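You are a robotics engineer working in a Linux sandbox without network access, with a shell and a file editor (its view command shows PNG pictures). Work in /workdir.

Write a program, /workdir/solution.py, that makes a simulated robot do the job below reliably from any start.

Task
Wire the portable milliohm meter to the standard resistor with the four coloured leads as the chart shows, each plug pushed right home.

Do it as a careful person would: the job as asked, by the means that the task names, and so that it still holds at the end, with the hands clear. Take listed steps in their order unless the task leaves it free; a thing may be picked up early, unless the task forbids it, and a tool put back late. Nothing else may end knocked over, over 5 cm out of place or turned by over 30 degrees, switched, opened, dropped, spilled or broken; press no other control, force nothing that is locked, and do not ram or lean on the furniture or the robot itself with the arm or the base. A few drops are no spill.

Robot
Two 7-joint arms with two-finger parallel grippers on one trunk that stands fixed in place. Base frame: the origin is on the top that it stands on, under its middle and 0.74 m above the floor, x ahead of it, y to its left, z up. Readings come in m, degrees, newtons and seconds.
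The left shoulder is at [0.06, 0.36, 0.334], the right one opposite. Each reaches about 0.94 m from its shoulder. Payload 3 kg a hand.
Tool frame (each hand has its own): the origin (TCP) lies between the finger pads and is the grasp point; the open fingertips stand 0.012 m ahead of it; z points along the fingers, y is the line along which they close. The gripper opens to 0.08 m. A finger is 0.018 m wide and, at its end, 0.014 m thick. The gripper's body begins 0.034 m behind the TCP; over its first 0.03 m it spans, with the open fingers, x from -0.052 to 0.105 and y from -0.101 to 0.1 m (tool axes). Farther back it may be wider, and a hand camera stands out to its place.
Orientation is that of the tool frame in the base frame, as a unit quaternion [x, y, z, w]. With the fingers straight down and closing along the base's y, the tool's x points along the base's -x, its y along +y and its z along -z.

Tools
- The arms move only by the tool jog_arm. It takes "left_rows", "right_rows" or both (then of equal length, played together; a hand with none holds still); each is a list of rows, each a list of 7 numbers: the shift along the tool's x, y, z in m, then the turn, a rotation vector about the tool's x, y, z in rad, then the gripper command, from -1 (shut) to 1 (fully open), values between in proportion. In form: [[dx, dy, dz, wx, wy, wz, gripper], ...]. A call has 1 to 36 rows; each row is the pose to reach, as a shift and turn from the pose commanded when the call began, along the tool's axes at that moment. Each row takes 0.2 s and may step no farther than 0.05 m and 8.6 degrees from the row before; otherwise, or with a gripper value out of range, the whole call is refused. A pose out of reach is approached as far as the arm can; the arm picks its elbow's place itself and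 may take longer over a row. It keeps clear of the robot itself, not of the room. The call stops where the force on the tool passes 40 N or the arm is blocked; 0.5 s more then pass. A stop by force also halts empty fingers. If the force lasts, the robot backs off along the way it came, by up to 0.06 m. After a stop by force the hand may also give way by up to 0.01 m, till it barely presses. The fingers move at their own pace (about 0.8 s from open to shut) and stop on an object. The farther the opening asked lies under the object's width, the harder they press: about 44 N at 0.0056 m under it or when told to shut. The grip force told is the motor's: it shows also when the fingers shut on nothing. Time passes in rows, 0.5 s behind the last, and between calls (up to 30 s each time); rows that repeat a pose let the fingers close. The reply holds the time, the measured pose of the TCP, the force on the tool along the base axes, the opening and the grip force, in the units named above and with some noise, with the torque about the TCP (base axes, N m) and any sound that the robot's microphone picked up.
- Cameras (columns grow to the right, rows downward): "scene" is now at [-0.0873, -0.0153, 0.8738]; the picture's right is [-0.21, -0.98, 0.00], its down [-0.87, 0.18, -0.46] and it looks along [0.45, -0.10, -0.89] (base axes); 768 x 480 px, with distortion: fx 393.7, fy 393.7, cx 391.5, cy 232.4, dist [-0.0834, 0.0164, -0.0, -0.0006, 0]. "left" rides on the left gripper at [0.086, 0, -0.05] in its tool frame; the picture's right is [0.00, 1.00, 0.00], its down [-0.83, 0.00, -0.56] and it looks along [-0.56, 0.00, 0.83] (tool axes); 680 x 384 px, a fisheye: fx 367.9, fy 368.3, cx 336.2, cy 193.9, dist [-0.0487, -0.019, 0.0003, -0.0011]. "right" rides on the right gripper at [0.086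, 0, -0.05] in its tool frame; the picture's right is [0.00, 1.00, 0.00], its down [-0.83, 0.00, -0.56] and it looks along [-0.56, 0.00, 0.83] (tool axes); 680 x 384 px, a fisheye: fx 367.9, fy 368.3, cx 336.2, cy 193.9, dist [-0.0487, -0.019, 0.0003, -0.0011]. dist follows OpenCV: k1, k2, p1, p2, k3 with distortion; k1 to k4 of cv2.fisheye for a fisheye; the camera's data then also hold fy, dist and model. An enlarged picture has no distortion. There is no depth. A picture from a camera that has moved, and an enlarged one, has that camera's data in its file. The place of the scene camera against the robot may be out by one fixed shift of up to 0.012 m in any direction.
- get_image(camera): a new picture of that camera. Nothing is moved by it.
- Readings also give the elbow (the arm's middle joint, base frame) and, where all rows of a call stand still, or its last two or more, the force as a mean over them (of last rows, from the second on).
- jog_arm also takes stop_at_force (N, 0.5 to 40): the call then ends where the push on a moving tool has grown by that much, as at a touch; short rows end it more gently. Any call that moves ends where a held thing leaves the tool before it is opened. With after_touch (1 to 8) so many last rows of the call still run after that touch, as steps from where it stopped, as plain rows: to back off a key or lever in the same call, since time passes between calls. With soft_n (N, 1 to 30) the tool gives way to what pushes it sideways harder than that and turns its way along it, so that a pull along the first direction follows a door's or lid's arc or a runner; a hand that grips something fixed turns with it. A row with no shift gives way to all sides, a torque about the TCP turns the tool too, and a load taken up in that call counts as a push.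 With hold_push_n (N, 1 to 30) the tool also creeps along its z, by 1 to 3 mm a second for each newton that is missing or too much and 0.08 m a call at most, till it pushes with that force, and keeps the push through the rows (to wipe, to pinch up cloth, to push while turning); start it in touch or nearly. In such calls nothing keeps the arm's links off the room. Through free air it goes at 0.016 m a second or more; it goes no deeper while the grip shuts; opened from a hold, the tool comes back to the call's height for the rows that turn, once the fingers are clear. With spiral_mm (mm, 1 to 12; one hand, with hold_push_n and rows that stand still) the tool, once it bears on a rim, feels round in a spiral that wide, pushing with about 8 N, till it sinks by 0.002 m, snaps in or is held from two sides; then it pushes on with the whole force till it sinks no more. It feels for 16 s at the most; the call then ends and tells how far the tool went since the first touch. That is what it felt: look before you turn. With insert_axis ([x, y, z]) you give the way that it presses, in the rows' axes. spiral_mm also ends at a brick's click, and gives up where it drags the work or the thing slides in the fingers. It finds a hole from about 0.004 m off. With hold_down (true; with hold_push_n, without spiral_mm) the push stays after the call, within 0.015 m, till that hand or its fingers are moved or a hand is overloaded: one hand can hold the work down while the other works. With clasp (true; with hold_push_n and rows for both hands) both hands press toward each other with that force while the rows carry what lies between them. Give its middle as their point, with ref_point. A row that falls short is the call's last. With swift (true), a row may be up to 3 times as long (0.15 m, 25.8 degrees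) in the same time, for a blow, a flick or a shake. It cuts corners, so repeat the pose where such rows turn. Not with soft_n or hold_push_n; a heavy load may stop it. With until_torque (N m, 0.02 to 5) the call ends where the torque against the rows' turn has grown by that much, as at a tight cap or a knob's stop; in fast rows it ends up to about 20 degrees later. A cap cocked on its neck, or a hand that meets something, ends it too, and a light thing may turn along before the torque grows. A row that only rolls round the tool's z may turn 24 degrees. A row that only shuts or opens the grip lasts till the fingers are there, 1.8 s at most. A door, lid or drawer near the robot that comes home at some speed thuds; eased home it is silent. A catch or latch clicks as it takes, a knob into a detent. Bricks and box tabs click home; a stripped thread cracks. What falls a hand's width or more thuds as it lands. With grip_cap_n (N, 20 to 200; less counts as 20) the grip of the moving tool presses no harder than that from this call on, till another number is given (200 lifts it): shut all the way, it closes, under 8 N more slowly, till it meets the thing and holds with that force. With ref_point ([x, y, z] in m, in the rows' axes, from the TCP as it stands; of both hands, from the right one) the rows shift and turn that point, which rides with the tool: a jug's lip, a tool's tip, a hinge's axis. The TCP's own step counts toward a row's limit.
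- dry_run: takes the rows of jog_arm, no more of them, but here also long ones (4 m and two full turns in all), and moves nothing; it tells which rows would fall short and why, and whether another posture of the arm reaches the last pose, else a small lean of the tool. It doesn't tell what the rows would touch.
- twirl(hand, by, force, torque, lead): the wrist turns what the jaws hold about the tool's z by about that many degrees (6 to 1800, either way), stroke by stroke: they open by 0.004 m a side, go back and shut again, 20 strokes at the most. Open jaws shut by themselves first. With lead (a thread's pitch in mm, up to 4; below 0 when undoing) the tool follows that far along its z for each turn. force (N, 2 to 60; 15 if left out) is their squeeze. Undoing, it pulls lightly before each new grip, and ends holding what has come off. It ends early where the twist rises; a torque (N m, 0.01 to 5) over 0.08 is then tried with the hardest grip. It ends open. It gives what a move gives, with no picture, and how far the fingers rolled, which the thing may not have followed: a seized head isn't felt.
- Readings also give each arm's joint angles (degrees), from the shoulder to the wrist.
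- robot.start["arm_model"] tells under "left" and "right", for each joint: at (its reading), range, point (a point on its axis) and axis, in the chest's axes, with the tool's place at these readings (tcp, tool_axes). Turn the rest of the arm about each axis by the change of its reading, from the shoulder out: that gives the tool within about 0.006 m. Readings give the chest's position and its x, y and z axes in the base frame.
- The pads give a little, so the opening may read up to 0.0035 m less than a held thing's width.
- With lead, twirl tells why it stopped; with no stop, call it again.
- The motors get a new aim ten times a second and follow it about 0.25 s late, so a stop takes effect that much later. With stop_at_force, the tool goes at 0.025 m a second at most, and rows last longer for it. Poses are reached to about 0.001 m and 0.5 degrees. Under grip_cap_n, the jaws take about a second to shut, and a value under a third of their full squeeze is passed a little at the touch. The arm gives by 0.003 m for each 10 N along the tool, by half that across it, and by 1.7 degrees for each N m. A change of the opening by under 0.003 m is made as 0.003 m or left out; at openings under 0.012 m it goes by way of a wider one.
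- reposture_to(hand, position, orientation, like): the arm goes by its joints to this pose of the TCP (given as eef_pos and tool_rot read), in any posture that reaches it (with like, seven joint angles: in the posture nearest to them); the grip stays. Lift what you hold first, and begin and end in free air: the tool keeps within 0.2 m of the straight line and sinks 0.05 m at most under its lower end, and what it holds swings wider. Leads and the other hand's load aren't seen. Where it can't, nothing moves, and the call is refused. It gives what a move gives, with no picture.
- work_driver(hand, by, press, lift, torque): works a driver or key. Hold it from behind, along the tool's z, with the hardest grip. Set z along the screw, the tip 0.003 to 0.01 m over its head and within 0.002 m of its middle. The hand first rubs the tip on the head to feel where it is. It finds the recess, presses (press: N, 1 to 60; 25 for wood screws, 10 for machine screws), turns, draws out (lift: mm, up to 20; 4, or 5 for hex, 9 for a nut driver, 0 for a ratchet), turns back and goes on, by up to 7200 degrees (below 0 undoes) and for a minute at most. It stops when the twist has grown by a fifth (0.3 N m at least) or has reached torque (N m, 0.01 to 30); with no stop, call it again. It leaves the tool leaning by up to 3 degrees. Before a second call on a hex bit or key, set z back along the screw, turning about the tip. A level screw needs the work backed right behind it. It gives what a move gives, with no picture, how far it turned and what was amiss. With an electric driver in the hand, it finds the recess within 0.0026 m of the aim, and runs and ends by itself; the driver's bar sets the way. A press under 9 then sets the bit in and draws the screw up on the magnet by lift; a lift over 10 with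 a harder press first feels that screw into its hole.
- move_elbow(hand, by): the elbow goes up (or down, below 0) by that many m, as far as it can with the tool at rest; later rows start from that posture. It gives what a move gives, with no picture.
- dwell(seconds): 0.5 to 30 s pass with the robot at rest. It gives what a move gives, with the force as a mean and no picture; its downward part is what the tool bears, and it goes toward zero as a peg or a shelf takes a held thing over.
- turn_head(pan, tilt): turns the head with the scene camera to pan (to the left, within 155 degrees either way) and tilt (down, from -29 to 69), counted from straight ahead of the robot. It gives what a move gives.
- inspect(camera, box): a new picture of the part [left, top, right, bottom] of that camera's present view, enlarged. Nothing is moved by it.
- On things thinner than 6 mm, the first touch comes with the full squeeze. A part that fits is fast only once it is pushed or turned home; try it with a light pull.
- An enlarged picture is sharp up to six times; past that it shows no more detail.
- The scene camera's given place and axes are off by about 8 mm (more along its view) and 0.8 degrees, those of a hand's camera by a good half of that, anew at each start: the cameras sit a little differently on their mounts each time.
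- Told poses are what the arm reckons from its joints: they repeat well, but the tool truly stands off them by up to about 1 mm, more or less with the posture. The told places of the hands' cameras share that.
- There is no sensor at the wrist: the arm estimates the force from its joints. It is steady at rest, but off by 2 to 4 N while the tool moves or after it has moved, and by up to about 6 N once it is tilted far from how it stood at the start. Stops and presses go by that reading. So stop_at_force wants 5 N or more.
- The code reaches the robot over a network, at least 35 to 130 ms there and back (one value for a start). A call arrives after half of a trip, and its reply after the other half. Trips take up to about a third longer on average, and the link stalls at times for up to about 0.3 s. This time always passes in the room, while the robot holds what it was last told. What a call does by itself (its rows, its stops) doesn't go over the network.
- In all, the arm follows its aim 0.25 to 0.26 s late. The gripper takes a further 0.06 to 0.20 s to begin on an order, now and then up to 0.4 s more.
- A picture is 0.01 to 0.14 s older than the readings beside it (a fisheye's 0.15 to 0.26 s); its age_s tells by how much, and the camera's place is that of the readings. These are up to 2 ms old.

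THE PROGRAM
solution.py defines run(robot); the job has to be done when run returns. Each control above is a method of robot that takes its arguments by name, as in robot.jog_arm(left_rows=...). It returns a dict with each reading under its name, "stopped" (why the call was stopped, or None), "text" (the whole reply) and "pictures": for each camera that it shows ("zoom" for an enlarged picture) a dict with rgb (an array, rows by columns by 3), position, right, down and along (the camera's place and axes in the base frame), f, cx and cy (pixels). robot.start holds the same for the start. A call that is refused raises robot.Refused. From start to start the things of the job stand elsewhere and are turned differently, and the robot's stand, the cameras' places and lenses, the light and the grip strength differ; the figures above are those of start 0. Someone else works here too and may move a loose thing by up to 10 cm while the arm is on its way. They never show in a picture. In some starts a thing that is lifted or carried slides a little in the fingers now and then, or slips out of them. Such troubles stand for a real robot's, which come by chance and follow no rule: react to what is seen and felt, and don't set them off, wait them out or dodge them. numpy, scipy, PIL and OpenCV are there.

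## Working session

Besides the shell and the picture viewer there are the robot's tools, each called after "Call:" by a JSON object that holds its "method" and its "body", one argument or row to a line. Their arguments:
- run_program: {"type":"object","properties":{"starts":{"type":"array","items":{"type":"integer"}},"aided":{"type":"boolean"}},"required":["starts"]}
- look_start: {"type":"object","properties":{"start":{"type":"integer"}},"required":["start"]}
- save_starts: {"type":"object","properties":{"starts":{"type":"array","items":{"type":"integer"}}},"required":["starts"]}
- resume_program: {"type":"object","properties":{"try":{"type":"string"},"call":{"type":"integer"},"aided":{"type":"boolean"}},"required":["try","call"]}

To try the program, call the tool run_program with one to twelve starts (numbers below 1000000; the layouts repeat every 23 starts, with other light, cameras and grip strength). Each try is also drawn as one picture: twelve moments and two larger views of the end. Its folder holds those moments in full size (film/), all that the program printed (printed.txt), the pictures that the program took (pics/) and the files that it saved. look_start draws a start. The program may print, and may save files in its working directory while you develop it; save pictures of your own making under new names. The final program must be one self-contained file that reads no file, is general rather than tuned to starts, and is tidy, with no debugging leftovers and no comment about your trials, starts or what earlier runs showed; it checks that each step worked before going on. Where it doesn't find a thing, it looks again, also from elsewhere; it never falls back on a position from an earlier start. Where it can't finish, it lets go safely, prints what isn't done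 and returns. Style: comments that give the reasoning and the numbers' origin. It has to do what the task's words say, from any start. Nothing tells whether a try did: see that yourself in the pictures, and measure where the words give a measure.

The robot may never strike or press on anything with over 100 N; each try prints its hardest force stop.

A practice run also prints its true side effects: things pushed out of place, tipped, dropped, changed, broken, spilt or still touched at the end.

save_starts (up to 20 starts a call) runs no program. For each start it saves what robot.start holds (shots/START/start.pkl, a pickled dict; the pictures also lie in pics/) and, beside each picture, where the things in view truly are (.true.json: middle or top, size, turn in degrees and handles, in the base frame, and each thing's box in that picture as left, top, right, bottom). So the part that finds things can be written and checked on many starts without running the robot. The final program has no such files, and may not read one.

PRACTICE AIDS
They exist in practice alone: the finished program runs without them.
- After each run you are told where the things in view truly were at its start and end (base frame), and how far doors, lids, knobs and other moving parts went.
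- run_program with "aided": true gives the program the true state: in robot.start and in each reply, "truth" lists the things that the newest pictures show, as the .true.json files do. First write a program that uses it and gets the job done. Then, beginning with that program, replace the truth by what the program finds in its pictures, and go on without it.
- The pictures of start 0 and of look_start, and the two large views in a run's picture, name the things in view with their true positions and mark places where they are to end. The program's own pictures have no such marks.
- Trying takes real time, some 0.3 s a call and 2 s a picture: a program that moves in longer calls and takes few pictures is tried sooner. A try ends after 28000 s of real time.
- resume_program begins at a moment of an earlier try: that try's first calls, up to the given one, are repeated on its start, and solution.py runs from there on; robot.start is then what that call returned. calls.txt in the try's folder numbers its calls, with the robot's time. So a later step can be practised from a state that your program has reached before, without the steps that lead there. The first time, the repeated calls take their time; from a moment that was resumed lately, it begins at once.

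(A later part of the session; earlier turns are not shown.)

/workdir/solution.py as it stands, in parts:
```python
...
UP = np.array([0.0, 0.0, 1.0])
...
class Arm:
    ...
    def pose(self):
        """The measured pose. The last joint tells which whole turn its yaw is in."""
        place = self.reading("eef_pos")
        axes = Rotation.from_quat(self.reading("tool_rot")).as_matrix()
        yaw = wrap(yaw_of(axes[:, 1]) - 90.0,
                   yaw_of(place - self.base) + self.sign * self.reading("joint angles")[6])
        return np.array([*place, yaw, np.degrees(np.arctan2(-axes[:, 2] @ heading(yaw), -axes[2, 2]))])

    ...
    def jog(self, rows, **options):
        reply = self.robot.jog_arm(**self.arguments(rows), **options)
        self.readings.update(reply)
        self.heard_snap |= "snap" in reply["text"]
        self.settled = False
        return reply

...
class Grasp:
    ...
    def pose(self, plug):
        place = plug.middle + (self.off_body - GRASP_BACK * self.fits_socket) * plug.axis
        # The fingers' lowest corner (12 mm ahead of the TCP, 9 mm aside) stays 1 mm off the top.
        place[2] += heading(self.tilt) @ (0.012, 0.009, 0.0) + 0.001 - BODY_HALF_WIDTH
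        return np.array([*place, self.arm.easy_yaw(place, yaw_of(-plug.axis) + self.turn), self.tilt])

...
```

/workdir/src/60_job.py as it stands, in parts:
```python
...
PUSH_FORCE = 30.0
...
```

Call:
{"method": "resume_program", "body": {
  "try": "039_start999",
  "call": 656,
  "aided": true
}}

```text
start 999: the program ran to its end; ended at 1065 s after 25 calls; force stops 0; side effects: kelvin red lead a is still touched; picture: runs/040_start999/film.png
truly, at the start (base frame, m): yellow test lead middle [0.4, 0.477, 0.003]; yellow banana plug middle [0.249, 0.51, 0.006], turned -82.0 degrees; yellow banana plug middle [0.254, 0.47, 0.006], turned -82.0 degrees; red test lead middle [0.42, 0.357, 0.003]; red banana plug middle [0.28, 0.358, 0.006], turned -60.0 degrees; red banana plug middle [0.3, 0.323, 0.006], turned -60.0 degrees; black test lead middle [0.339, -0.354, 0.003]; black banana plug middle [0.202, -0.427, 0.006], turned -54.0 degrees; black banana plug middle [0.226, -0.46, 0.006], turned -54.0 degrees; green test lead middle [0.264, -0.486, 0.003]; green banana plug middle [0.108, -0.485, 0.006], turned -62.0 degrees; green banana plug middle [0.127, -0.52, 0.006], turned -62.0 degrees; wiring chart middle [0.589, 0.0, 0.133], turned -90.0 degrees; portable milliohm meter middle [0.267, 0.05, 0.04], turned -90.0 degrees; notebook middle [0.585, 0.405, 0.007], turned 2.0 degrees; steel tube section middle [0.66, -0.9, 0.078], turned -90.0 degrees
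truly, at the end (base frame, m): yellow test lead middle [0.172, -0.042, 0.081]; yellow banana plug middle [0.232, 0.072, 0.075], turned 95.0 degrees; yellow banana plug middle [0.239, -0.12, 0.075], turned -93.0 degrees; red test lead middle [0.193, -0.018, 0.113]; red banana plug middle [0.297, -0.12, 0.076], turned -90.0 degrees; red banana plug middle [0.232, 0.117, 0.075], turned 91.0 degrees; black test lead middle [0.195, -0.121, 0.084]; black banana plug middle [0.232, -0.018, 0.075], turned 94.0 degrees; black banana plug middle [0.297, -0.2, 0.075], turned 87.0 degrees; green test lead middle [0.171, -0.122, 0.083]; green banana plug middle [0.232, 0.027, 0.075], turned -88.0 degrees; green banana plug middle [0.239, -0.2, 0.075], turned 2.0 degrees; standard resistor middle [0.267, -0.16, 0.04], turned -90.0 degrees; four-wire kit board middle [0.322, -0.04, 0.006], turned -90.0 degrees; portable milliohm meter middle [0.267, 0.05, 0.04], turned -90.0 degrees; wiring chart middle [0.589, 0.0, 0.133], turned -90.0 degrees
truly, parts that move: tumble drum turns from 0 (shut) to 360 (open) degrees: 0 at the start, 0 to 0 on the way, 0 at the end; drum hatch turns from 0 (shut) to 110 (open) degrees: 0 at the start, 0 to 0 on the way, 0 at the end
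 0.073, 0.072], [0.251, -0.132, 0.124]], 'top_z': 0.15}, {'name': 'red banana plug', 'centre': [0.298, -0.12, 0.076], 'size': [0.012, 0.012, 0.046], 'yaw': -91.0, 'tilt': 2, 'foot_top_z': [0.053, 0.099]}, {'name': 'red banana plug', 'centre': [0.232, 0.117, 0.075], 'size': [0.012, 0.012, 0.046], 'yaw': 91.0, 'tilt': 0, 'foot_top_z': [0.052, 0.098]}]
pull 4 [ 0.3077 -0.1208  0.0927] [1.5 3.1 6.1] None []
    [{'name': 'red test lead', 'centre': [0.194, -0.018, 0.113], 'corners': [[0.3, -0.124, 0.126], [0.232, 0.117, 0.106], [0.154, 0.073, 0.072], [0.251, -0.132, 0.124]], 'top_z': 0.15}, {'name': 'red banana plug', 'centre': [0.298, -0.12, 0.076], 'size': [0.012, 0.012, 0.046], 'yaw': -91.0, 'tilt': 2, 'foot_top_z': [0.053, 0.099]}, {'name': 'red banana plug', 'centre': [0.232, 0.117, 0.075], 'size': [0.012, 0.012, 0.046], 'yaw': 91.0, 'tilt': 0, 'foot_top_z': [0.052, 0.098]}]
pull 5 [ 0.3077 -0.1208  0.0927] [1.4 3.1 5.9] None []
    [{'name': 'red test lead', 'centre': [0.194, -0.018, 0.113], 'corners': [[0.3, -0.124, 0.126], [0.232, 0.117, 0.106], [0.154, 0.073, 0.072], [0.251, -0.132, 0.124]], 'top_z': 0.15}, {'name': 'red banana plug', 'centre': [0.297, -0.12, 0.076], 'size': [0.012, 0.012, 0.046], 'yaw': -91.0, 'tilt': 2, 'foot_top_z': [0.053, 0.099]}, {'name': 'red banana plug', 'centre': [0.232, 0.117, 0.075], 'size': [0.012, 0.012, 0.046], 'yaw': 91.0, 'tilt': 0, 'foot_top_z': [0.052, 0.098]}]
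pull 6 [ 0.3076 -0.1207  0.0927] [2.6 2.  3. ] None []
    [{'name': 'red test lead', 'centre': [0.193, -0.018, 0.113], 'corners': [[0.299, -0.124, 0.126], [0.232, 0.117, 0.106], [0.154, 0.073, 0.072], [0.251, -0.132, 0.124]], 'top_z': 0.15}, {'name': 'red banana plug', 'centre': [0.297, -0.12, 0.076], 'size': [0.012, 0.012, 0.046], 'yaw': -90.0, 'tilt': 2, 'foot_top_z': [0.053, 0.099]}, {'name': 'red banana plug', 'centre': [0.232, 0.117, 0.075], 'size': [0.012, 0.012, 0.046], 'yaw': 91.0, 'tilt': 0, 'foot_top_z': [0.052, 0.098]}]
pull 7 [ 0.3076 -0.1207  0.0927] [2.3 2.2 3.1] None []
    [{'name': 'red test lead', 'centre': [0.193, -0.018, 0.113], 'corners': [[0.299, -0.124, 0.126], [0.232, 0.117, 0.106], [0.154, 0.073, 0.072], [0.251, -0.132, 0.124]], 'top_z': 0.15}, {'name': 'red banana plug', 'centre': [0.297, -0.12, 0.076], 'size': [0.012, 0.012, 0.046], 'yaw': -90.0, 'tilt': 1, 'foot_top_z': [0.053, 0.099]}, {'name': 'red banana plug', 'centre': [0.232, 0.117, 0.075], 'size': [0.012, 0.012, 0.046], 'yaw': 91.0, 'tilt': 0, 'foot_top_z': [0.052, 0.098]}]
```

```bash
cd /workdir; cp /tmp/solution_038.py solution.py; cmp solution.py runs/039_start999/solution.py && echo "final file restored"
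```

```text
final file restored
```

```bash
cd /workdir; grep -v "^    \[" runs/040_start999/printed.txt | cut -c1-400
```

```text
PRESS REPLY: t: 1048.9
left_eef_pos: [0.3081, -0.1209, 0.0932]
left_tool_rot: [0.935, -0.001, -0.354, -0.002]
left_contact_force: [-2.3, 8.7, 23.6]
left_mean force: [-2.78, 8.61, 23.66]
left_wrist_torque: [0.09, 0.03, 0.06]
left_width: 0.0115
left_grip_force: 28.7
left_joint angles: [54.9, 34.0, -2.2, 108.0, 35.2, 70.5, -149.1]
left_elbow: [0.203, 0.161, 0.55]
right_eef_pos: [0.2963, -0.4111, 0.1911]
right_tool_rot: [0.414, 0.415, 0.573, -0.572]
right_contact_force: [-2.0, 2.4, -1.3]
right_mean force: [-1.87, 2.3, -1.22]
right_wrist_torque: [0.07, -0.21, -0.28]
right_width: 0.0796
right_grip_force: 0.1
right_joint angles: [-54.6, 27.3, 3.7, 144.4, 41.2, 113.5, 7.1]
right_elbow: [0.1908, -0.535, 0.5771]
left joints allow a turn about the tool's z of: [110.0, -280.0]
chest position: [-0.0001, -0.0, 0.3341]
chest axes: [[1.0, 0.0, 0.0002], [0.0, 1.0, -0.0001], [-0.0002, 0.0001, 1.0]]
head pan, tilt: [-5
pressed [ 0.3081 -0.1209  0.0932] [-2.3  8.7 23.6] None ['heard: snap']
unloaded [ 0.308  -0.1208  0.0927] [ 0.1  4.8 11.3] None []
pull 0 [ 0.308  -0.1208  0.0927] [ 0.   5.1 11.4] None []
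pull 1 [ 0.3079 -0.1208  0.0927] [0.8 4.1 8.4] None []
pull 2 [ 0.3079 -0.1208  0.0927] [0.6 4.2 8.4] None []
pull 3 [ 0.3078 -0.1208  0.0926] [0.6 4.2 8.5] None []
pull 4 [ 0.3077 -0.1208  0.0927] [1.5 3.1 6.1] None []
pull 5 [ 0.3077 -0.1208  0.0927] [1.4 3.1 5.9] None []
pull 6 [ 0.3076 -0.1207  0.0927] [2.6 2.  3. ] None []
pull 7 [ 0.3076 -0.1207  0.0927] [2.3 2.2 3.1] None []
```

```bash
cd /workdir; python3 - <<'EOF'
src=open('/tmp/solution_038.py').read()
src+='''

def run(robot):
    side = "left"
    def show(tag, r):
        t = robot.get_image(camera=side)["truth"]
        print(tag, np.round(r[side + "_eef_pos"], 4), np.round(r[side + "_contact_force"], 1), r.get("stopped"),
              [l for l in r["text"].splitlines() if "heard" in l.lower()],
              [(x["centre"][2], x["tilt"], x["foot_top_z"]) for x in t if x["name"] == "red banana plug" and x["centre"][1] < 0])
    def up(r, dz, n, grip=-1.0, **kw):
        axes = Rotation.from_quat(r[side + "_tool_rot"]).as_matrix()
        rows = [[*map(float, (dz * (k + 1) / n * UP) @ axes), 0.0, 0.0, 0.0, grip] for k in range(n)]
        if "hold_push_n" in kw:
            kw["insert_axis"] = (-UP @ axes).tolist()
        return robot.jog_arm(**{side + "_rows": rows}, **kw)
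    r = robot.start
    show("pressed", r)
    r = up(r, 0.007, 2)
    show("unloaded", r)
    for k in range(8):
        r = up(r, 0.001, 1)
        show("pull %d" % k, r)
        if r[side + "_contact_force"][2] < -5.0 or r[side + "_eef_pos"][2] > 0.0945:
            break
    for k in range(3):
        r = up(r, 0.0, 6, hold_push_n=30.0)
        show("press %d" % k, r)
'''
open('/workdir/solution.py','w').write(src)
EOF
echo ok
```

```text
ok
```

Call:
{"method": "resume_program", "body": {
  "try": "039_start999",
  "call": 656,
  "aided": true
}}

```text
start 999: the program ran to its end; ended at 1059 s after 17 calls; force stops 0; side effects: kelvin red lead a is still touched; picture: runs/041_start999/film.png
truly, at the start (base frame, m): yellow test lead middle [0.4, 0.477, 0.003]; yellow banana plug middle [0.249, 0.51, 0.006], turned -82.0 degrees; yellow banana plug middle [0.254, 0.47, 0.006], turned -82.0 degrees; red test lead middle [0.42, 0.357, 0.003]; red banana plug middle [0.28, 0.358, 0.006], turned -60.0 degrees; red banana plug middle [0.3, 0.323, 0.006], turned -60.0 degrees; black test lead middle [0.339, -0.354, 0.003]; black banana plug middle [0.202, -0.427, 0.006], turned -54.0 degrees; black banana plug middle [0.226, -0.46, 0.006], turned -54.0 degrees; green test lead middle [0.264, -0.486, 0.003]; green banana plug middle [0.108, -0.485, 0.006], turned -62.0 degrees; green banana plug middle [0.127, -0.52, 0.006], turned -62.0 degrees; wiring chart middle [0.589, 0.0, 0.133], turned -90.0 degrees; portable milliohm meter middle [0.267, 0.05, 0.04], turned -90.0 degrees; notebook middle [0.585, 0.405, 0.007], turned 2.0 degrees; steel tube section middle [0.66, -0.9, 0.078], turned -90.0 degrees
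truly, at the end (base frame, m): yellow test lead middle [0.172, -0.041, 0.081]; yellow banana plug middle [0.232, 0.072, 0.075], turned 95.0 degrees; yellow banana plug middle [0.238, -0.12, 0.075], turned -92.0 degrees; red test lead middle [0.193, -0.017, 0.113]; red banana plug middle [0.297, -0.12, 0.075], turned -91.0 degrees; red banana plug middle [0.232, 0.117, 0.075], turned 91.0 degrees; black test lead middle [0.195, -0.121, 0.084]; black banana plug middle [0.232, -0.018, 0.075], turned 93.0 degrees; black banana plug middle [0.297, -0.2, 0.075], turned 88.0 degrees; green test lead middle [0.171, -0.122, 0.083]; green banana plug middle [0.232, 0.027, 0.075], turned -88.0 degrees; green banana plug middle [0.239, -0.2, 0.075], turned 3.0 degrees; standard resistor middle [0.267, -0.16, 0.04], turned -90.0 degrees; four-wire kit board middle [0.322, -0.04, 0.006], turned -90.0 degrees; portable milliohm meter middle [0.267, 0.05, 0.04], turned -90.0 degrees; wiring chart middle [0.589, 0.0, 0.133], turned -90.0 degrees
pressed [ 0.3081 -0.1209  0.0932] [-2.3  8.7 23.6] None ['heard: snap'] [(0.076, 2, [0.053, 0.1])]
unloaded [ 0.3079 -0.1208  0.0927] [1.4 3.3 5.9] None [] [(0.076, 2, [0.053, 0.099])]
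pull 0 [ 0.3078 -0.1208  0.0927] [2.4 2.2 2.7] None [] [(0.076, 2, [0.053, 0.099])]
pull 1 [ 0.3077 -0.1206  0.0927] [2.9 1.4 0.1] None [] [(0.076, 1, [0.053, 0.099])]
pull 2 [ 0.3076 -0.1203  0.0929] [ 3.5  0.8 -2.4] None [] [(0.076, 1, [0.053, 0.099])]
pull 3 [ 0.3066 -0.1197  0.0929] [ 1.4  1.8 -8.3] None [] [(0.076, 1, [0.053, 0.099])]
press 0 [ 0.3073 -0.1204  0.0919] [-7.4 13.7 31.2] None [] [(0.075, 2, [0.052, 0.099])]
press 1 [ 0.3073 -0.1205  0.0919] [-7.6 13.8 31.1] None [] [(0.075, 2, [0.052, 0.099])]
press 2 [ 0.3074 -0.1205  0.0919] [-7.6 13.7 31.2] None [] [(0.075, 2, [0.052, 0.099])]
```

```bash
cd /workdir; cp /tmp/solution_038.py solution.py; cmp solution.py runs/039_start999/solution.py && echo "final file restored"; cat runs/041_start999/printed.txt
```

```text
final file restored
pressed [ 0.3081 -0.1209  0.0932] [-2.3  8.7 23.6] None ['heard: snap'] [(0.076, 2, [0.053, 0.1])]
unloaded [ 0.3079 -0.1208  0.0927] [1.4 3.3 5.9] None [] [(0.076, 2, [0.053, 0.099])]
pull 0 [ 0.3078 -0.1208  0.0927] [2.4 2.2 2.7] None [] [(0.076, 2, [0.053, 0.099])]
pull 1 [ 0.3077 -0.1206  0.0927] [2.9 1.4 0.1] None [] [(0.076, 1, [0.053, 0.099])]
pull 2 [ 0.3076 -0.1203  0.0929] [ 3.5  0.8 -2.4] None [] [(0.076, 1, [0.053, 0.099])]
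pull 3 [ 0.3066 -0.1197  0.0929] [ 1.4  1.8 -8.3] None [] [(0.076, 1, [0.053, 0.099])]
press 0 [ 0.3073 -0.1204  0.0919] [-7.4 13.7 31.2] None [] [(0.075, 2, [0.052, 0.099])]
press 1 [ 0.3073 -0.1205  0.0919] [-7.6 13.8 31.1] None [] [(0.075, 2, [0.052, 0.099])]
press 2 [ 0.3074 -0.1205  0.0919] [-7.6 13.7 31.2] None [] [(0.075, 2, [0.052, 0.099])]
```

```bash
cd /workdir; for s in 1010 990 994; do echo "== $s"; cat runs/038_start$s/printed.txt; wc -l runs/038_start$s/calls.txt; done; ls src dev; cat dev/mk.sh; cat dev/from.sh; grep -n "def press" -A16 src/*.py | head -30; grep -v -E "s (jog_arm|dwell|inspect|get_image|dry_run|reposture_to|move_elbow)$" runs/038_start1010/calls.txt runs/038_start990/calls.txt | head
```

```text
== 1010
516 runs/038_start1010/calls.txt
== 990
Setback: the fingers did not close on the green lead alone
583 runs/038_start990/calls.txt
== 994
Setback: something is in the way at the green lead
Setback: something is in the way at the red lead
Setback: something is in the way at the red lead
Setback: something is in the way at the red lead
Setback: the fingers did not close on the red lead alone
Setback: the fingers did not close on the red lead alone
Setback: something is in the way at the red lead
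980 runs/038_start994/calls.txt
dev:
aimlib.py
base0.py
cam0.py
e1.py
e2.py
e3.py
e37.py
e38.py
e39.py
e4.py
e40.py
e41.py
e42.py
e5.py
e6.py
e7.py
e8.py
e9.py
ed.py
from.sh
kin0.py
lib.py
mk.sh
mkres.py
mont.py
mounts8.pkl
picof.py
solution_final_038.py
sum.sh
t1.py
t10.py
t11.py
t12.py
t13.py
t14.py
t15.py
t16.py
t17.py
t18.py
t19.py
t2.py
t20.py
t21.py
t22.py
t23.py
t24.py
t25.py
t26.py
t27.py
t28.py
t29.py
t3.py
t30.py
t31.py
t32.py
t33.py
t34.py
t35.py
t36.py
t4.py
t40.py
t41.py
t42.py
t43.py
t44.py
t45.py
t5.py
t6.py
t7.py
t8.py
t9.py
wrap.py

src:
10_geometry.py
20_sockets.py
30_plugs.py
40_arms.py
50_bench.py
55_grasps.py
60_job.py
#!/bin/bash
# usage: mk.sh [extra files]; builds the practice solution.  mk.sh final: the clean one
cd /workdir
if [ "$1" = final ]; then cat src/[0-9]*.py | grep -v '^ *#@' > solution.py
else cat src/[0-9]*.py "$@" dev/wrap.py | sed 's/^\( *\)#@ /\1/' > solution.py; fi
python3 -m py_compile solution.py && wc -l solution.py
#!/bin/bash
# usage: from.sh RUN_DIR_SUFFIX pattern nlines [all]
cd /workdir
if [ -z "$4" ]; then F='^#'; else F='^#.*\(survey\|rest/\|check_kit\)'; fi
awk -v p="$2" '$0~p{f=1} f' runs/$1/printed.txt | grep -v "$F" | uniq | cut -c1-${5:-230} | head -$3
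src/60_job.py:473:    def press(self, arm, name, twist=False):
src/60_job.py-474-        """Pushes straight down until the plug snaps in or sinks no more, then takes most of the load off."""
src/60_job.py-475-        pose, socket = arm.pose(), self.bench.socket(name)
src/60_job.py-476-        downward = (-UP @ tool_axes(pose)).tolist()
src/60_job.py-477-        if twist:
src/60_job.py-478-            pivot = (socket - pose[:3]) @ tool_axes(pose)
src/60_job.py-479-            arm.jog(arm.rows([pose_with(pivot, socket, pose[3] + turn, pose[4]) for turn in TWISTS]),
src/60_job.py-480-                    hold_push_n=0.7 * PUSH_FORCE, insert_axis=downward)
src/60_job.py-481-        for _ in range(4):
src/60_job.py-482-            before = arm.pose()[2]
src/60_job.py-483-            arm.jog(np.zeros((6, 6)), hold_push_n=PUSH_FORCE, insert_axis=downward)
src/60_job.py-484-            if arm.heard_snap or before - arm.pose()[2] < 0.0004:
src/60_job.py-485-                break
src/60_job.py-486-        # Leaning as it does, the arm gives by about 0.2 mm for each newton.
src/60_job.py-487-        arm.jog(arm.rows([shifted(arm.pose(), 0.00021 * max(arm.reading("contact_force")[2] - 3.0, 0.0) * UP)]))
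src/60_job.py-488-
src/60_job.py-489-    def push_home(self, arm, colour, name, home):
```

```bash
cd /workdir; for s in 1010 990; do echo "== $s"; awk '{k=substr($4,1,1); if($4=="dry_run")k="D"; if($4=="dwell")k="w"; printf "%s%s:%.1f ", $1,k,$2-p; p=$2} END {print ""}' runs/038_start$s/calls.txt; done
```

```text
== 1010
1j:0.8 2j:0.9 3r:2.1 4r:2.2 5j:0.7 6r:2.8 7r:2.3 8r:2.7 9j:1.1 10w:1.1 11g:0.0 12D:0.4 13j:2.9 14w:1.1 15g:0.0 16D:0.1 17j:2.9 18w:1.1 19g:0.0 20D:0.1 21j:1.7 22w:1.0 23g:0.1 24j:1.3 25j:1.6 26r:2.4 27r:2.5 28r:2.4 29r:2.7 30w:1.0 31g:0.1 32r:2.0 33w:1.0 34g:0.0 35D:0.4 36j:3.0 37w:1.0 38g:0.1 39D:0.0 40j:3.0 41w:1.0 42g:0.1 43D:0.0 44j:1.5 45w:1.1 46g:0.0 47j:1.6 48r:4.3 49r:2.5 50r:2.7 51w:1.0 52i:0.1 53j:1.9 54w:1.1 55i:0.0 56r:3.8 57r:3.0 58j:1.2 59w:1.0 60g:0.0 61j:1.3 62w:1.1 63g:0.0 64j:1.6 65w:1.0 66g:0.0 67j:1.5 68r:3.0 69r:2.6 70j:1.5 71w:1.1 72g:0.0 73j:1.4 74w:1.0 75g:0.0 76j:1.5 77w:1.1 78g:0.0 79j:4.6 80D:0.1 81j:7.9 82w:1.0 83i:0.0 84j:1.3 85j:1.4 86j:1.1 87j:4.3 88j:3.7 89m:1.0 90j:1.7 91j:3.8 92j:1.0 93r:2.3 94r:3.7 95j:1.1 96j:0.8 97w:1.0 98i:0.1 99w:1.1 100i:0.0 101i:0.2 102j:1.6 103w:1.1 104i:0.0 105j:0.8 106j:1.9 107j:2.0 108j:1.1 109j:0.7 110j:1.2 111j:0.7 112j:1.0 113w:1.0 114i:0.1 115j:9.4 116j:1.0 117r:3.7 118r:2.4 119r:5.0 120w:1.0 121i:0.1 122j:1.9 123w:1.1 124i:0.0 125r:2.6 126j:1.4 127w:1.0 128g:0.1 129j:1.2 130w:1.1 131g:0.0 132j:2.1 133w:1.1 134g:0.0 135j:4.0 136D:0.1 137j:8.6 138w:1.0 139i:0.1 140j:1.2 141j:1.4 142j:1.1 143j:2.9 144j:2.8 145j:3.3 146j:1.1 147r:2.5 148j:1.0 149j:0.8 150w:1.0 151i:0.1 152w:1.0 153i:0.1 154i:0.1 155j:1.8 156w:1.1 157i:0.0 158j:0.8 159j:2.3 160j:1.5 161j:1.8 162j:0.7 163j:1.6 164j:0.7 165j:0.9 166w:1.1 167i:0.0 168j:9.5 169r:2.7 170r:2.4 171j:1.0 172r:3.8 173j:1.0 174w:1.0 175i:0.0 176j:1.8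 177w:1.0 178i:0.1 179j:1.8 180r:2.3 181j:1.2 182w:1.0 183g:0.0 184j:1.4 185w:1.0 186g:0.0 187j:1.4 188w:1.0 189g:0.1 190j:3.4 191D:0.0 192j:7.5 193w:1.0 194i:0.1 195j:1.2 196j:1.4 197j:1.3 198j:4.1 199j:3.7 200m:2.5 201j:1.8 202j:3.9 203j:0.9 204r:2.0 205j:1.4 206j:0.8 207w:1.0 208i:0.1 209w:1.0 210i:0.1 211i:0.1 212j:1.8 213w:1.2 214i:0.0 215j:0.8 216j:2.5 217j:1.5 218j:1.8 219j:0.7 220j:1.8 221j:0.7 222j:1.0 223w:1.2 224i:0.1 225j:9.4 226j:1.0 227r:2.1 228j:1.2 229r:4.8 230j:1.1 231w:1.0 232i:0.1 233j:1.7 234w:1.0 235i:0.1 236j:2.5 237r:2.4 238j:1.9 239w:1.0 240g:0.1 241j:1.9 242w:1.0 243g:0.1 244j:2.1 245w:1.0 246g:0.0 247j:5.0 248D:0.1 249j:7.9 250w:1.1 251i:0.1 252j:1.4 253j:1.7 254j:1.3 255j:5.3 256j:3.1 257j:1.5 258r:2.2 259j:0.9 260j:0.9 261w:1.1 262i:0.0 263w:1.1 264i:0.0 265i:0.2 266j:1.6 267w:1.0 268i:0.1 269j:0.8 270j:1.9 271j:1.9 272j:1.8 273j:0.7 274j:1.6 275j:0.7 276j:0.8 277w:1.0 278i:0.1 279j:9.4 280j:2.3 281r:3.8 282r:2.5 283j:1.0 284r:4.6 285w:1.0 286i:0.0 287j:1.9 288w:1.0 289i:0.1 290r:2.4 291j:1.3 292w:1.1 293g:0.0 294j:1.3 295w:1.1 296g:0.0 297j:2.1 298w:1.0 299g:0.1 300j:5.2 301D:0.1 302j:6.7 303w:1.0 304i:0.0 305j:1.3 306j:1.3 307j:1.4 308j:4.5 309j:3.1 310j:3.0 311m:1.2 312j:1.7 313j:3.6 314j:0.9 315r:3.1 316r:4.1 317j:1.4 318j:0.8 319w:1.0 320i:0.1 321w:1.0 322i:0.1 323i:0.1 324j:1.6 325w:1.1 326i:0.0 327j:0.9 328j:2.3 329j:1.6 330j:1.7 331j:0.8 332j:1.5 333j:0.8 334j:0.9 335w:1.0 336i:0.1 337j:9.5 338j:1.1 339r:4.2 340r:2.5 341r:5.1 342w:1.0 343i:0.0 344j:1.7 345w:1.1 346i:0.0 347r:2.4 348j:1.3 349w:1.1 350g:0.0 351j:1.2 352w:1.0 353g:0.1 354j:2.1 355w:1.0 356g:0.1 357j:3.8 358D:0.0 359j:9.1 360w:1.0 361i:0.1 362j:1.2 363j:1.4 364j:1.1 365j:3.0 366j:2.9 367i:0.0 368j:4.6 369j:1.7 370i:0.1 371j:0.8 372r:3.4 373j:1.3 374j:0.8 375w:1.0 376i:0.1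 377w:1.0 378i:0.1 379i:0.1 380j:1.8 381w:1.1 382i:0.0 383j:0.8 384j:2.1 385j:1.6 386j:1.8 387j:0.7 388j:1.6 389j:0.7 390j:1.0 391w:1.0 392i:0.1 393j:9.4 394r:2.6 395r:2.5 396j:1.1 397r:4.5 398j:0.8 399w:1.0 400i:0.1 401j:2.0 402w:1.0 403i:0.1 404j:2.7 405r:2.1 406j:1.1 407w:1.1 408g:0.0 409j:1.2 410w:1.0 411g:0.1 412j:1.3 413w:1.1 414g:0.0 415j:3.4 416D:0.0 417j:7.5 418w:1.1 419i:0.0 420j:1.2 421j:1.4 422j:1.1 423j:3.9 424j:4.3 425m:2.3 426j:1.7 427j:4.5 428j:0.9 429r:2.1 430j:1.4 431j:0.8 432w:1.0 433i:0.1 434w:1.0 435i:0.1 436i:0.1 437j:2.0 438w:1.1 439i:0.0 440j:0.8 441j:2.3 442j:1.7 443j:1.7 444j:0.8 445j:2.3 446j:0.7 447j:1.0 448w:1.0 449i:0.1 450j:9.5 451j:0.9 452r:2.1 453r:4.8 454j:1.2 455w:1.0 456i:0.1 457j:1.8 458w:1.0 459i:0.1 460j:2.0 461r:2.2 462j:1.2 463w:1.0 464g:0.3 465j:1.1 466w:1.1 467g:0.0 468j:1.4 469w:1.0 470g:0.1 471j:5.1 472D:0.0 473j:7.8 474w:1.0 475i:0.1 476j:1.2 477j:1.4 478j:1.1 479j:4.6 480j:3.3 481j:0.9 482r:2.2 483j:0.9 484j:0.8 485w:1.0 486i:0.0 487w:1.1 488i:0.1 489i:0.1 490j:1.6 491w:1.1 492i:0.0 493j:0.9 494j:2.0 495j:1.9 496j:1.8 497j:0.7 498j:1.8 499j:0.7 500j:1.1 501w:1.1 502i:0.0 503j:9.5 504j:0.9 505r:2.2 506j:1.9 507r:4.5 508j:0.7 509w:1.1 510i:0.0 511j:1.8 512w:1.1 513i:0.0 514j:2.6 515r:3.1 516r:2.4 
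== 990
1j:0.8 2r:3.1 3j:0.8 4r:2.7 5r:2.3 6r:3.0 7j:1.2 8w:1.1 9g:0.1 10D:0.4 11j:2.9 12w:1.1 13g:0.1 14D:0.1 15j:3.0 16w:1.0 17g:0.1 18D:0.1 19j:1.6 20w:1.1 21g:0.0 22j:1.6 23j:1.0 24r:2.7 25r:2.4 26r:2.4 27r:2.6 28w:1.1 29g:0.1 30D:0.4 31j:2.9 32w:1.1 33g:0.1 34D:0.1 35j:3.0 36w:1.0 37g:0.1 38D:0.1 39j:1.6 40w:1.1 41g:0.0 42j:1.8 43r:3.5 44r:2.5 45r:2.7 46r:2.9 47j:0.7 48w:1.1 49i:0.1 50j:2.0 51w:1.0 52i:0.1 53r:4.2 54r:2.5 55j:1.2 56w:1.1 57g:0.1 58j:1.9 59w:1.1 60g:0.1 61j:2.1 62w:1.1 63g:0.1 64r:3.3 65r:2.3 66j:1.2 67w:1.0 68g:0.1 69j:1.2 70w:1.1 71g:0.1 72j:1.5 73w:1.1 74g:0.1 75j:4.4 76D:0.1 77j:7.5 78w:1.1 79i:0.1 80j:1.3 81j:1.5 82j:1.2 83j:4.2 84j:4.4 85j:1.8 86j:3.9 87j:1.0 88r:1.9 89r:4.2 90j:1.2 91j:0.8 92w:1.0 93i:0.1 94w:1.1 95i:0.1 96i:0.2 97j:1.8 98w:1.1 99i:0.1 100j:0.8 101j:2.0 102j:1.8 103j:1.8 104j:0.8 105j:1.6 106j:0.8 107j:1.0 108w:1.0 109i:0.1 110j:9.5 111j:1.0 112r:4.1 113r:1.9 114r:4.8 115j:1.3 116w:1.1 117i:0.0 118j:2.0 119w:1.1 120i:0.1 121r:2.9 122j:1.1 123w:1.1 124g:0.1 125j:1.3 126w:1.1 127g:0.1 128j:1.5 129w:1.1 130g:0.1 131j:5.2 132D:0.1 133j:8.0 134w:1.1 135i:0.1 136j:1.3 137j:1.7 138j:1.4 139j:1.1 140j:1.8 141j:1.0 142j:1.6 143j:2.2 144r:0.8 145r:3.4 146j:1.3 147w:1.0 148i:0.1 149j:2.0 150w:1.0 151i:0.1 152r:2.7 153j:1.2 154w:1.1 155g:0.1 156j:1.3 157w:1.1 158g:0.1 159j:2.1 160w:1.1 161g:0.1 162j:4.5 163D:0.2 164j:8.0 165w:1.1 166i:0.0 167j:2.1 168j:1.4 169j:1.1 170j:5.4 171j:3.7 172j:1.0 173r:1.9 174j:1.2 175j:0.7 176w:1.1 177i:0.1 178w:1.1 179i:0.1 180i:0.1 181j:1.9 182w:1.0 183i:0.1 184j:0.8 185j:2.2 186j:1.6 187j:1.8 188j:0.7 189j:1.6 190j:0.8 191j:1.2 192w:1.0 193i:0.1 194j:9.5 195r:2.6 196r:2.4 197j:0.9 198r:3.8 199w:1.1 200i:0.1 201j:2.5 202w:1.1 203i:0.1 204j:2.1 205r:3.2 206j:1.9 207w:1.1 208g:0.1 209j:1.9 210w:1.1 211g:0.1 212j:2.1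 213w:1.1 214g:0.0 215j:3.1 216D:0.1 217j:6.7 218w:1.1 219i:0.1 220j:1.3 221j:1.4 222j:1.3 223j:4.7 224j:4.5 225m:2.3 226j:1.8 227j:3.9 228j:1.0 229r:2.7 230j:1.0 231j:0.8 232w:1.1 233i:0.1 234w:1.1 235i:0.1 236i:0.1 237j:1.8 238w:1.1 239i:0.1 240j:0.8 241j:2.1 242j:1.8 243j:1.7 244j:0.8 245j:1.8 246j:0.8 247j:0.8 248w:1.0 249i:0.1 250j:9.5 251j:1.0 252r:2.8 253r:4.9 254w:1.1 255i:0.1 256j:1.7 257w:1.1 258i:0.0 259j:1.6 260r:2.8 261j:1.2 262w:1.1 263g:0.0 264j:1.4 265w:1.0 266g:0.1 267j:1.6 268w:1.0 269g:0.1 270j:4.2 271D:0.1 272j:7.0 273w:1.1 274i:0.1 275j:1.2 276j:1.4 277j:1.2 278j:2.5 279D:0.1 280j:7.5 281j:1.4 282j:1.2 283j:0.8 284j:1.6 285j:1.9 286r:2.7 287j:1.2 288w:1.1 289g:0.0 290j:2.0 291w:1.1 292g:0.2 293j:2.3 294w:1.0 295g:0.1 296j:5.3 297D:0.1 298j:7.3 299w:1.1 300i:0.1 301j:1.4 302j:1.4 303j:1.6 304j:4.7 305j:3.0 306j:0.7 307r:1.8 308j:1.2 309j:0.7 310w:1.1 311i:0.1 312w:1.1 313i:0.1 314i:0.2 315j:1.6 316w:1.1 317i:0.0 318j:0.9 319j:1.9 320j:1.7 321j:1.8 322j:0.7 323j:1.7 324j:0.7 325j:1.1 326w:1.1 327i:0.1 328j:9.5 329j:1.7 330r:2.6 331r:2.5 332j:0.9 333r:4.4 334w:1.1 335i:0.1 336j:1.7 337w:1.1 338i:0.1 339r:2.7 340j:1.2 341w:1.1 342g:0.0 343j:2.0 344w:1.1 345g:0.0 346j:2.2 347w:1.0 348g:0.1 349j:4.0 350D:0.1 351j:6.9 352w:1.1 353i:0.1 354j:1.3 355j:1.4 356j:1.2 357j:4.1 358j:4.6 359m:2.0 360j:1.9 361j:3.8 362j:1.0 363r:2.7 364r:3.4 365j:1.5 366j:0.8 367w:1.1 368i:0.1 369w:1.1 370i:0.0 371i:0.2 372j:1.6 373w:1.1 374i:0.1 375j:0.8 376j:2.0 377j:2.1 378j:1.8 379j:0.8 380j:1.6 381j:0.7 382j:1.0 383w:1.1 384i:0.1 385j:9.5 386j:0.9 387r:4.0 388r:2.0 389r:5.4 390w:1.0 391i:0.1 392j:2.5 393w:1.1 394i:0.1 395r:2.9 396j:1.3 397w:1.1 398g:0.0 399j:2.0 400w:1.1 401g:0.0 402j:1.6 403w:1.0 404g:0.2 405j:4.6 406D:0.0 407j:8.0 408w:1.1 409i:0.1 410j:1.4 411j:1.5 412j:1.4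 413j:4.6 414j:4.1 415j:1.1 416r:2.4 417j:1.3 418j:0.8 419w:1.0 420i:0.1 421w:1.1 422i:0.1 423i:0.2 424j:1.8 425w:1.1 426i:0.1 427j:0.8 428j:2.0 429j:1.6 430j:1.8 431j:0.7 432j:1.6 433j:0.8 434j:1.0 435w:1.1 436i:0.1 437j:9.5 438r:3.0 439r:3.1 440j:1.2 441r:3.3 442w:1.1 443i:0.0 444j:2.0 445w:1.0 446i:0.1 447j:2.1 448r:2.6 449j:1.2 450w:1.1 451g:0.1 452j:1.1 453w:1.1 454g:0.1 455j:2.1 456w:1.1 457g:0.1 458j:4.1 459D:0.0 460j:6.8 461w:1.0 462i:0.1 463j:1.3 464j:1.4 465j:1.3 466j:4.7 467j:5.2 468m:2.3 469j:1.8 470j:3.9 471j:1.0 472r:2.5 473j:1.0 474j:0.8 475w:1.1 476i:0.0 477w:1.1 478i:0.1 479i:0.2 480j:2.0 481w:1.1 482i:0.1 483j:0.9 484j:2.0 485j:1.5 486j:1.1 487j:0.8 488j:1.2 489j:0.8 490j:0.9 491w:1.1 492i:0.1 493j:9.5 494j:1.1 495r:2.5 496r:4.9 497w:1.1 498i:0.1 499j:1.8 500w:1.1 501i:0.0 502j:2.1 503r:2.7 504j:1.9 505w:1.1 506g:0.1 507j:1.9 508w:1.1 509g:0.1 510j:2.1 511w:1.1 512g:0.0 513j:3.1 514D:0.1 515j:6.8 516w:1.0 517i:0.1 518j:1.3 519j:1.4 520j:1.3 521j:2.6 522D:0.1 523j:7.4 524j:1.6 525j:1.2 526j:0.7 527j:1.6 528j:2.0 529r:2.1 530j:1.8 531w:1.1 532g:0.1 533j:1.9 534w:1.1 535g:0.1 536j:2.1 537w:1.1 538g:0.1 539j:6.2 540D:0.0 541j:7.4 542w:1.0 543i:0.1 544j:1.3 545j:1.4 546j:1.3 547j:5.4 548j:3.3 549j:1.0 550r:2.6 551j:0.9 552j:1.5 553w:1.1 554i:0.1 555w:1.1 556i:0.1 557i:0.2 558j:1.6 559w:1.1 560i:0.1 561j:0.8 562j:2.0 563j:1.7 564j:1.8 565j:0.8 566j:1.6 567j:0.8 568j:0.9 569w:1.1 570i:0.1 571j:9.5 572j:1.1 573r:1.8 574j:1.2 575r:4.6 576w:1.1 577i:0.0 578j:1.9 579w:1.0 580i:0.1 581j:1.4 582r:2.8 583r:2.3 
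```

```bash
cd /workdir; cat dev/wrap.py | head -70; grep -h "press" runs/037_start*/printed.txt | head -12 | cut -c1-250
```

```text
# ======================= practice-only wrapper =======================
import pickle, time, traceback, os, sys
np.set_printoptions(precision=4, suppress=True, linewidth=220)
class Spy:
    def __init__(s, robot):
        s.r = robot; s.start = robot.start; s.Refused = robot.Refused; s.n = 0; s.t0 = time.time()
        s.truth = robot.start.get('truth'); s.state = {k: v for k, v in robot.start.items() if k not in ('pictures', 'truth')}
    def __getattr__(s, name):
        def call(**k):
            f = sys._getframe(1); tag = ''
            while f is not None and not tag:
                if isinstance(f.f_locals.get('self'), Job): tag = f.f_code.co_name
                f = f.f_back
            t = time.time()
            try: r = getattr(s.r, name)(**k)
            except s.Refused as e:
                s.n += 0; print('REFUSED', name, tag, str(e)[:200], {a: b for a, b in k.items() if 'rows' not in a}); raise
            s.n += 1
            if 'left_eef_pos' in r: s.state.update({a: b for a, b in r.items() if a not in ('pictures', 'truth')})
            head = '#%d %s/%s t=%s w=%.0f' % (s.n, tag, name[:4], s.state.get('t'), time.time() - s.t0)
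            if name in ('jog_arm', 'reposture_to', 'move_elbow'):
                for h in ('left', 'right'):
                    if h + '_rows' in k or k.get('hand') == h:
                        ex = [l[:150] for l in r['text'].split('\n') if l.startswith(('heard', 'the ', 'stopped')) or 'short' in l]
                        print(head, h[0], len(k.get(h + '_rows', [])), {a: b for a, b in k.items() if a.endswith(('force', '_n', 'mm'))} or '', r[h + '_eef_pos'], 'F', r[h + '_contact_force'], 'w', r[h + '_width'], 'q', [round(v) for v in r[h + '_joint angles']], ex or '')
            elif name == 'dry_run':
                print(head, r['text'][:160].replace('\n', ' | '))
            elif name in ('get_image', 'inspect'):
                s.truth = r.get('truth')
                p = dict(list(r['pictures'].values())[0])
                f = 'x%03d_%s_%s' % (s.n, k['camera'], tag)
                cv2.imwrite(f + '.png', p['rgb'][:, :, ::-1])
                p.pop('rgb')
                arm = ARMS.get(k['camera']); b = JOBS[0].bench if JOBS else None
                pickle.dump(dict(pic=p, truth=s.truth, state=dict(s.state), mount=arm.mount if arm else np.zeros(6), mounts={h: a.mount for h, a in ARMS.items()}, bench=dict(vars(b)) if b else None), open(f + '.pkl', 'wb'))
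                print(head, f)
                if s.truth and NOW and tag not in ('calibrate', 'find_kit'):
                    print('      T', ' | '.join('%s %d %d' % (t['centre'], wrap(t['yaw'] + 90), t['tilt']) for t in s.truth if t['name'].startswith(NOW[0] + ' ban')))
            else:
                print(head, r.get('stopped'))
            return r
        return call
ARMS = {}; JOBS = []; NOW = []
def _hook(cls, name, before=None, after=None):
    old = getattr(cls, name)
    def new(me, *a, **k):
        if before: before(me, *a)
        out = old(me, *a, **k)
        if after: after(me, *a)
        return out
    setattr(cls, name, new)
_hook(Arm, '__init__', after=lambda me, *a: ARMS.__setitem__(me.side, me))
_hook(Job, '__init__', after=lambda me, *a: JOBS.append(me))
_hook(Job, 'connect', before=lambda me, colour, *a: NOW.insert(0, colour))
_run = run
def run(robot):
    global SPY
    SPY = Spy(robot)
    try:
        _run(SPY)
    except Exception:
        print(traceback.format_exc())
    print('WALL %.0f SIM %s' % (time.time() - SPY.t0, SPY.state.get('t'))); print(' ' * 3000)
#105 press/jog_ t=155.2 w=219 r 6 {'hold_push_n': 30.0} [0.2517, -0.3497, 0.0922] F [-2.5, -2.4, 27.4] w 0.0113 q [43, 5, -40, 161, 5, 64, -183] 
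#106 press/jog_ t=156.0 w=222 r 1  [0.2515, -0.3498, 0.0923] F [-0.7, -1.6, 7.0] w 0.0113 q [43, 4, -40, 161, 5, 63, -182] 
#158 press/jog_ t=246.3 w=457 r 6 {'hold_push_n': 30.0} [0.2413, -0.1222, 0.0941] F [-4.3, -4.9, 30.5] w 0.0114 q [26, 6, 15, 154, 28, 55, -163] ['heard: snap']
#159 press/jog_ t=247.1 w=458 r 1  [0.241, -0.1223, 0.0942] F [0.7, 0.5, 7.3] w 0.0114 q [26, 6, 15, 154, 28, 55, -163] 
#274 press/jog_ t=428.8 w=691 l 6 {'hold_push_n': 30.0} [0.2398, -0.0772, 0.0957] F [-3.8, 6.2, 29.9] w 0.0114 q [60, 22, -2, 128, 38, 58, -150] ['heard: snap']
#275 press/jog_ t=429.6 w=693 l 1  [0.2398, -0.0772, 0.0957] F [-0.7, 2.2, 14.6] w 0.0114 q [60, 22, -2, 128, 37, 58, -150] 
#328 press/jog_ t=512.8 w=817 l 6 {'hold_push_n': 30.0} [0.2502, -0.2702, 0.0926] F [-3.7, 7.8, 29.9] w 0.0114 q [75, 52, -17, 79, 52, 85, -141] ['heard: snap']
#329 press/jog_ t=513.6 w=820 l 1  [0.25, -0.2702, 0.0926] F [-1.8, 2.7, 18.6] w 0.0114 q [75, 52, -17, 79, 52, 84, -141] 
#386 press/jog_ t=611.2 w=1039 r 6 {'hold_push_n': 30.0} [0.3061, -0.3499, 0.0949] F [-1.7, -1.0, 24.3] w 0.0113 q [53, 12, -49, 152, 11, 66, -188] ['heard: snap']
#387 press/jog_ t=612.0 w=1045 r 1  [0.306, -0.3499, 0.0949] F [0.9, -1.2, 7.8] w 0.0113 q [53, 12, -49, 153, 10, 66, -187] 
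#442 press/jog_ t=703.8 w=1289 r 6 {'hold_push_n': 30.0} [0.242, -0.1671, 0.0951] F [-5.5, -4.4, 30.7] w 0.0113 q [32, 5, 2, 156, 26, 59, -167] ['heard: snap']
#443 press/jog_ t=704.6 w=1292 r 1  [0.2417, -0.1671, 0.0952] F [-1.0, -1.8, 6.7] w 0.0113 q [32, 4, 2, 157, 26, 58, -167] 
```

```bash
cd /workdir; cat > /tmp/pr.py <<'EOF'
import glob,re,numpy as np
A=[];B=[];stops=0;n=0
for f in sorted(glob.glob('runs/03[0-7]_start*/printed.txt')):
    snapped=False;z=None
    for l in open(f):
        m=re.match(r'#(\d+) (\w+)/jog_.*?\[([-\d., ]+)\] F \[([-\d., ]+)\]',l)
        if not m: continue
        tag=m.group(2);p=eval(m.group(3));F=eval(m.group(4))
        if tag=='enter': snapped=False
        if tag=='press' and "'hold_push_n': 30" in l:
            n+=1; stops+='stopped' in l
            if 'stopped' in l: print(f.split('/')[1],l[:260].strip())
            if snapped: A.append((z-p[2],F[2]))
            elif 'snap' in l: B.append((z-p[2],F[2]))
        snapped|='snap' in l
        z=p[2]
A=np.array(A);B=np.array(B)
print(n,'presses',stops,'stopped')
q=[0,5,25,50,75,95,100]
print('whole push after the snap',len(A),'sink mm',np.percentile(A[:,0]*1e3,q).round(1),'F',np.percentile(A[:,1],q).round(1))
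print('snap within the push',len(B),'sink mm',np.percentile(B[:,0]*1e3,q).round(1),'F',np.percentile(B[:,1],q).round(1))
EOF
python3 /tmp/pr.py
```

```text
032_start28 #457 press/jog_ t=724.8 w=1664 r 6 {'hold_push_n': 30.0} [0.3073, -0.3498, 0.0938] F [-0.5, 2.0, 1.2] w 0.011 q [50, 16, -45, 149, 12, 71, -189] ['heard: snap', 'stopped in row 3 (right hand): the force on the tool passed its limit at 40 N (the readings are fr
032_start30 #575 press/jog_ t=914.5 w=2107 l 6 {'hold_push_n': 30.0} [0.3088, -0.2702, 0.0825] F [-1.0, 1.0, -0.9] w 0.0114 q [61, 58, -4, 68, 40, 84, -137] ['stopped in row 6 (left hand): the force on the tool passed its limit at 40 N (the readings are from after the sto
036_start120 #745 press/jog_ t=1157.9 w=2539 r 6 {'hold_push_n': 30.0} [0.2411, -0.167, 0.0984] F [0.2, 1.9, -0.4] w 0.0112 q [50, 3, -15, 157, 26, 58, -168] ['stopped in row 3 (right hand): the force on the tool passed its limit at 40 N (the readings are from after the st
037_start159 #106 press/jog_ t=155.4 w=224 r 6 {'hold_push_n': 30.0} [0.2496, -0.3501, 0.0956] F [-0.9, 0.7, 0.9] w 0.011 q [68, 1, -66, 163, 2, 61, -180] ['stopped in row 3 (right hand): the force on the tool passed its limit at 49 N (the readings are from after the stop)
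558 presses 4 stopped
whole push after the snap 183 sink mm [-0.1  0.   0.   0.1  0.3  1.3  4.8] F [-0.9 27.4 28.7 29.6 30.4 31.6 32.7]
snap within the push 361 sink mm [1.8 2.7 4.  4.8 5.6 6.2 9.6] F [ 1.2 26.6 28.8 29.9 30.7 31.8 33.1]
```

```bash
cd /workdir; python3 - <<'EOF'
p='src/60_job.py'
s=open(p).read()
old='''            before = arm.pose()[2]
            arm.jog(np.zeros((6, 6)), hold_push_n=PUSH_FORCE, insert_axis=downward)
            if arm.heard_snap or before - arm.pose()[2] < 0.0004:
'''
new='''            before, latched = arm.pose()[2], arm.heard_snap
            arm.jog(np.zeros((6, 6)), hold_push_n=PUSH_FORCE, insert_axis=downward)
            # The snap comes about 1 mm short of home, so one whole push follows it.
            if latched or before - arm.pose()[2] < 0.0004:
'''
assert s.count(old)==1
s=s.replace(old,new)
old='Pushes straight down until the plug snaps in or sinks no more, then takes most of the load off.'
assert s.count(old)==1
s=s.replace(old,'Pushes straight down, past the snap or until the plug sinks no more; then takes most of the load off.')
open(p,'w').write(s)
EOF
bash dev/mk.sh final; diff /tmp/solution_038.py solution.py; cp solution.py /tmp/solution_042.py
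```

```text
1582 solution.py
1442c1442
<         """Pushes straight down until the plug snaps in or sinks no more, then takes most of the load off."""
---
>         """Pushes straight down, past the snap or until the plug sinks no more; then takes most of the load off."""
1450c1450
<             before = arm.pose()[2]
---
>             before, latched = arm.pose()[2], arm.heard_snap
1452c1452,1453
<             if arm.heard_snap or before - arm.pose()[2] < 0.0004:
---
>             # The snap comes about 1 mm short of home, so one whole push follows it.
>             if latched or before - arm.pose()[2] < 0.0004:
```

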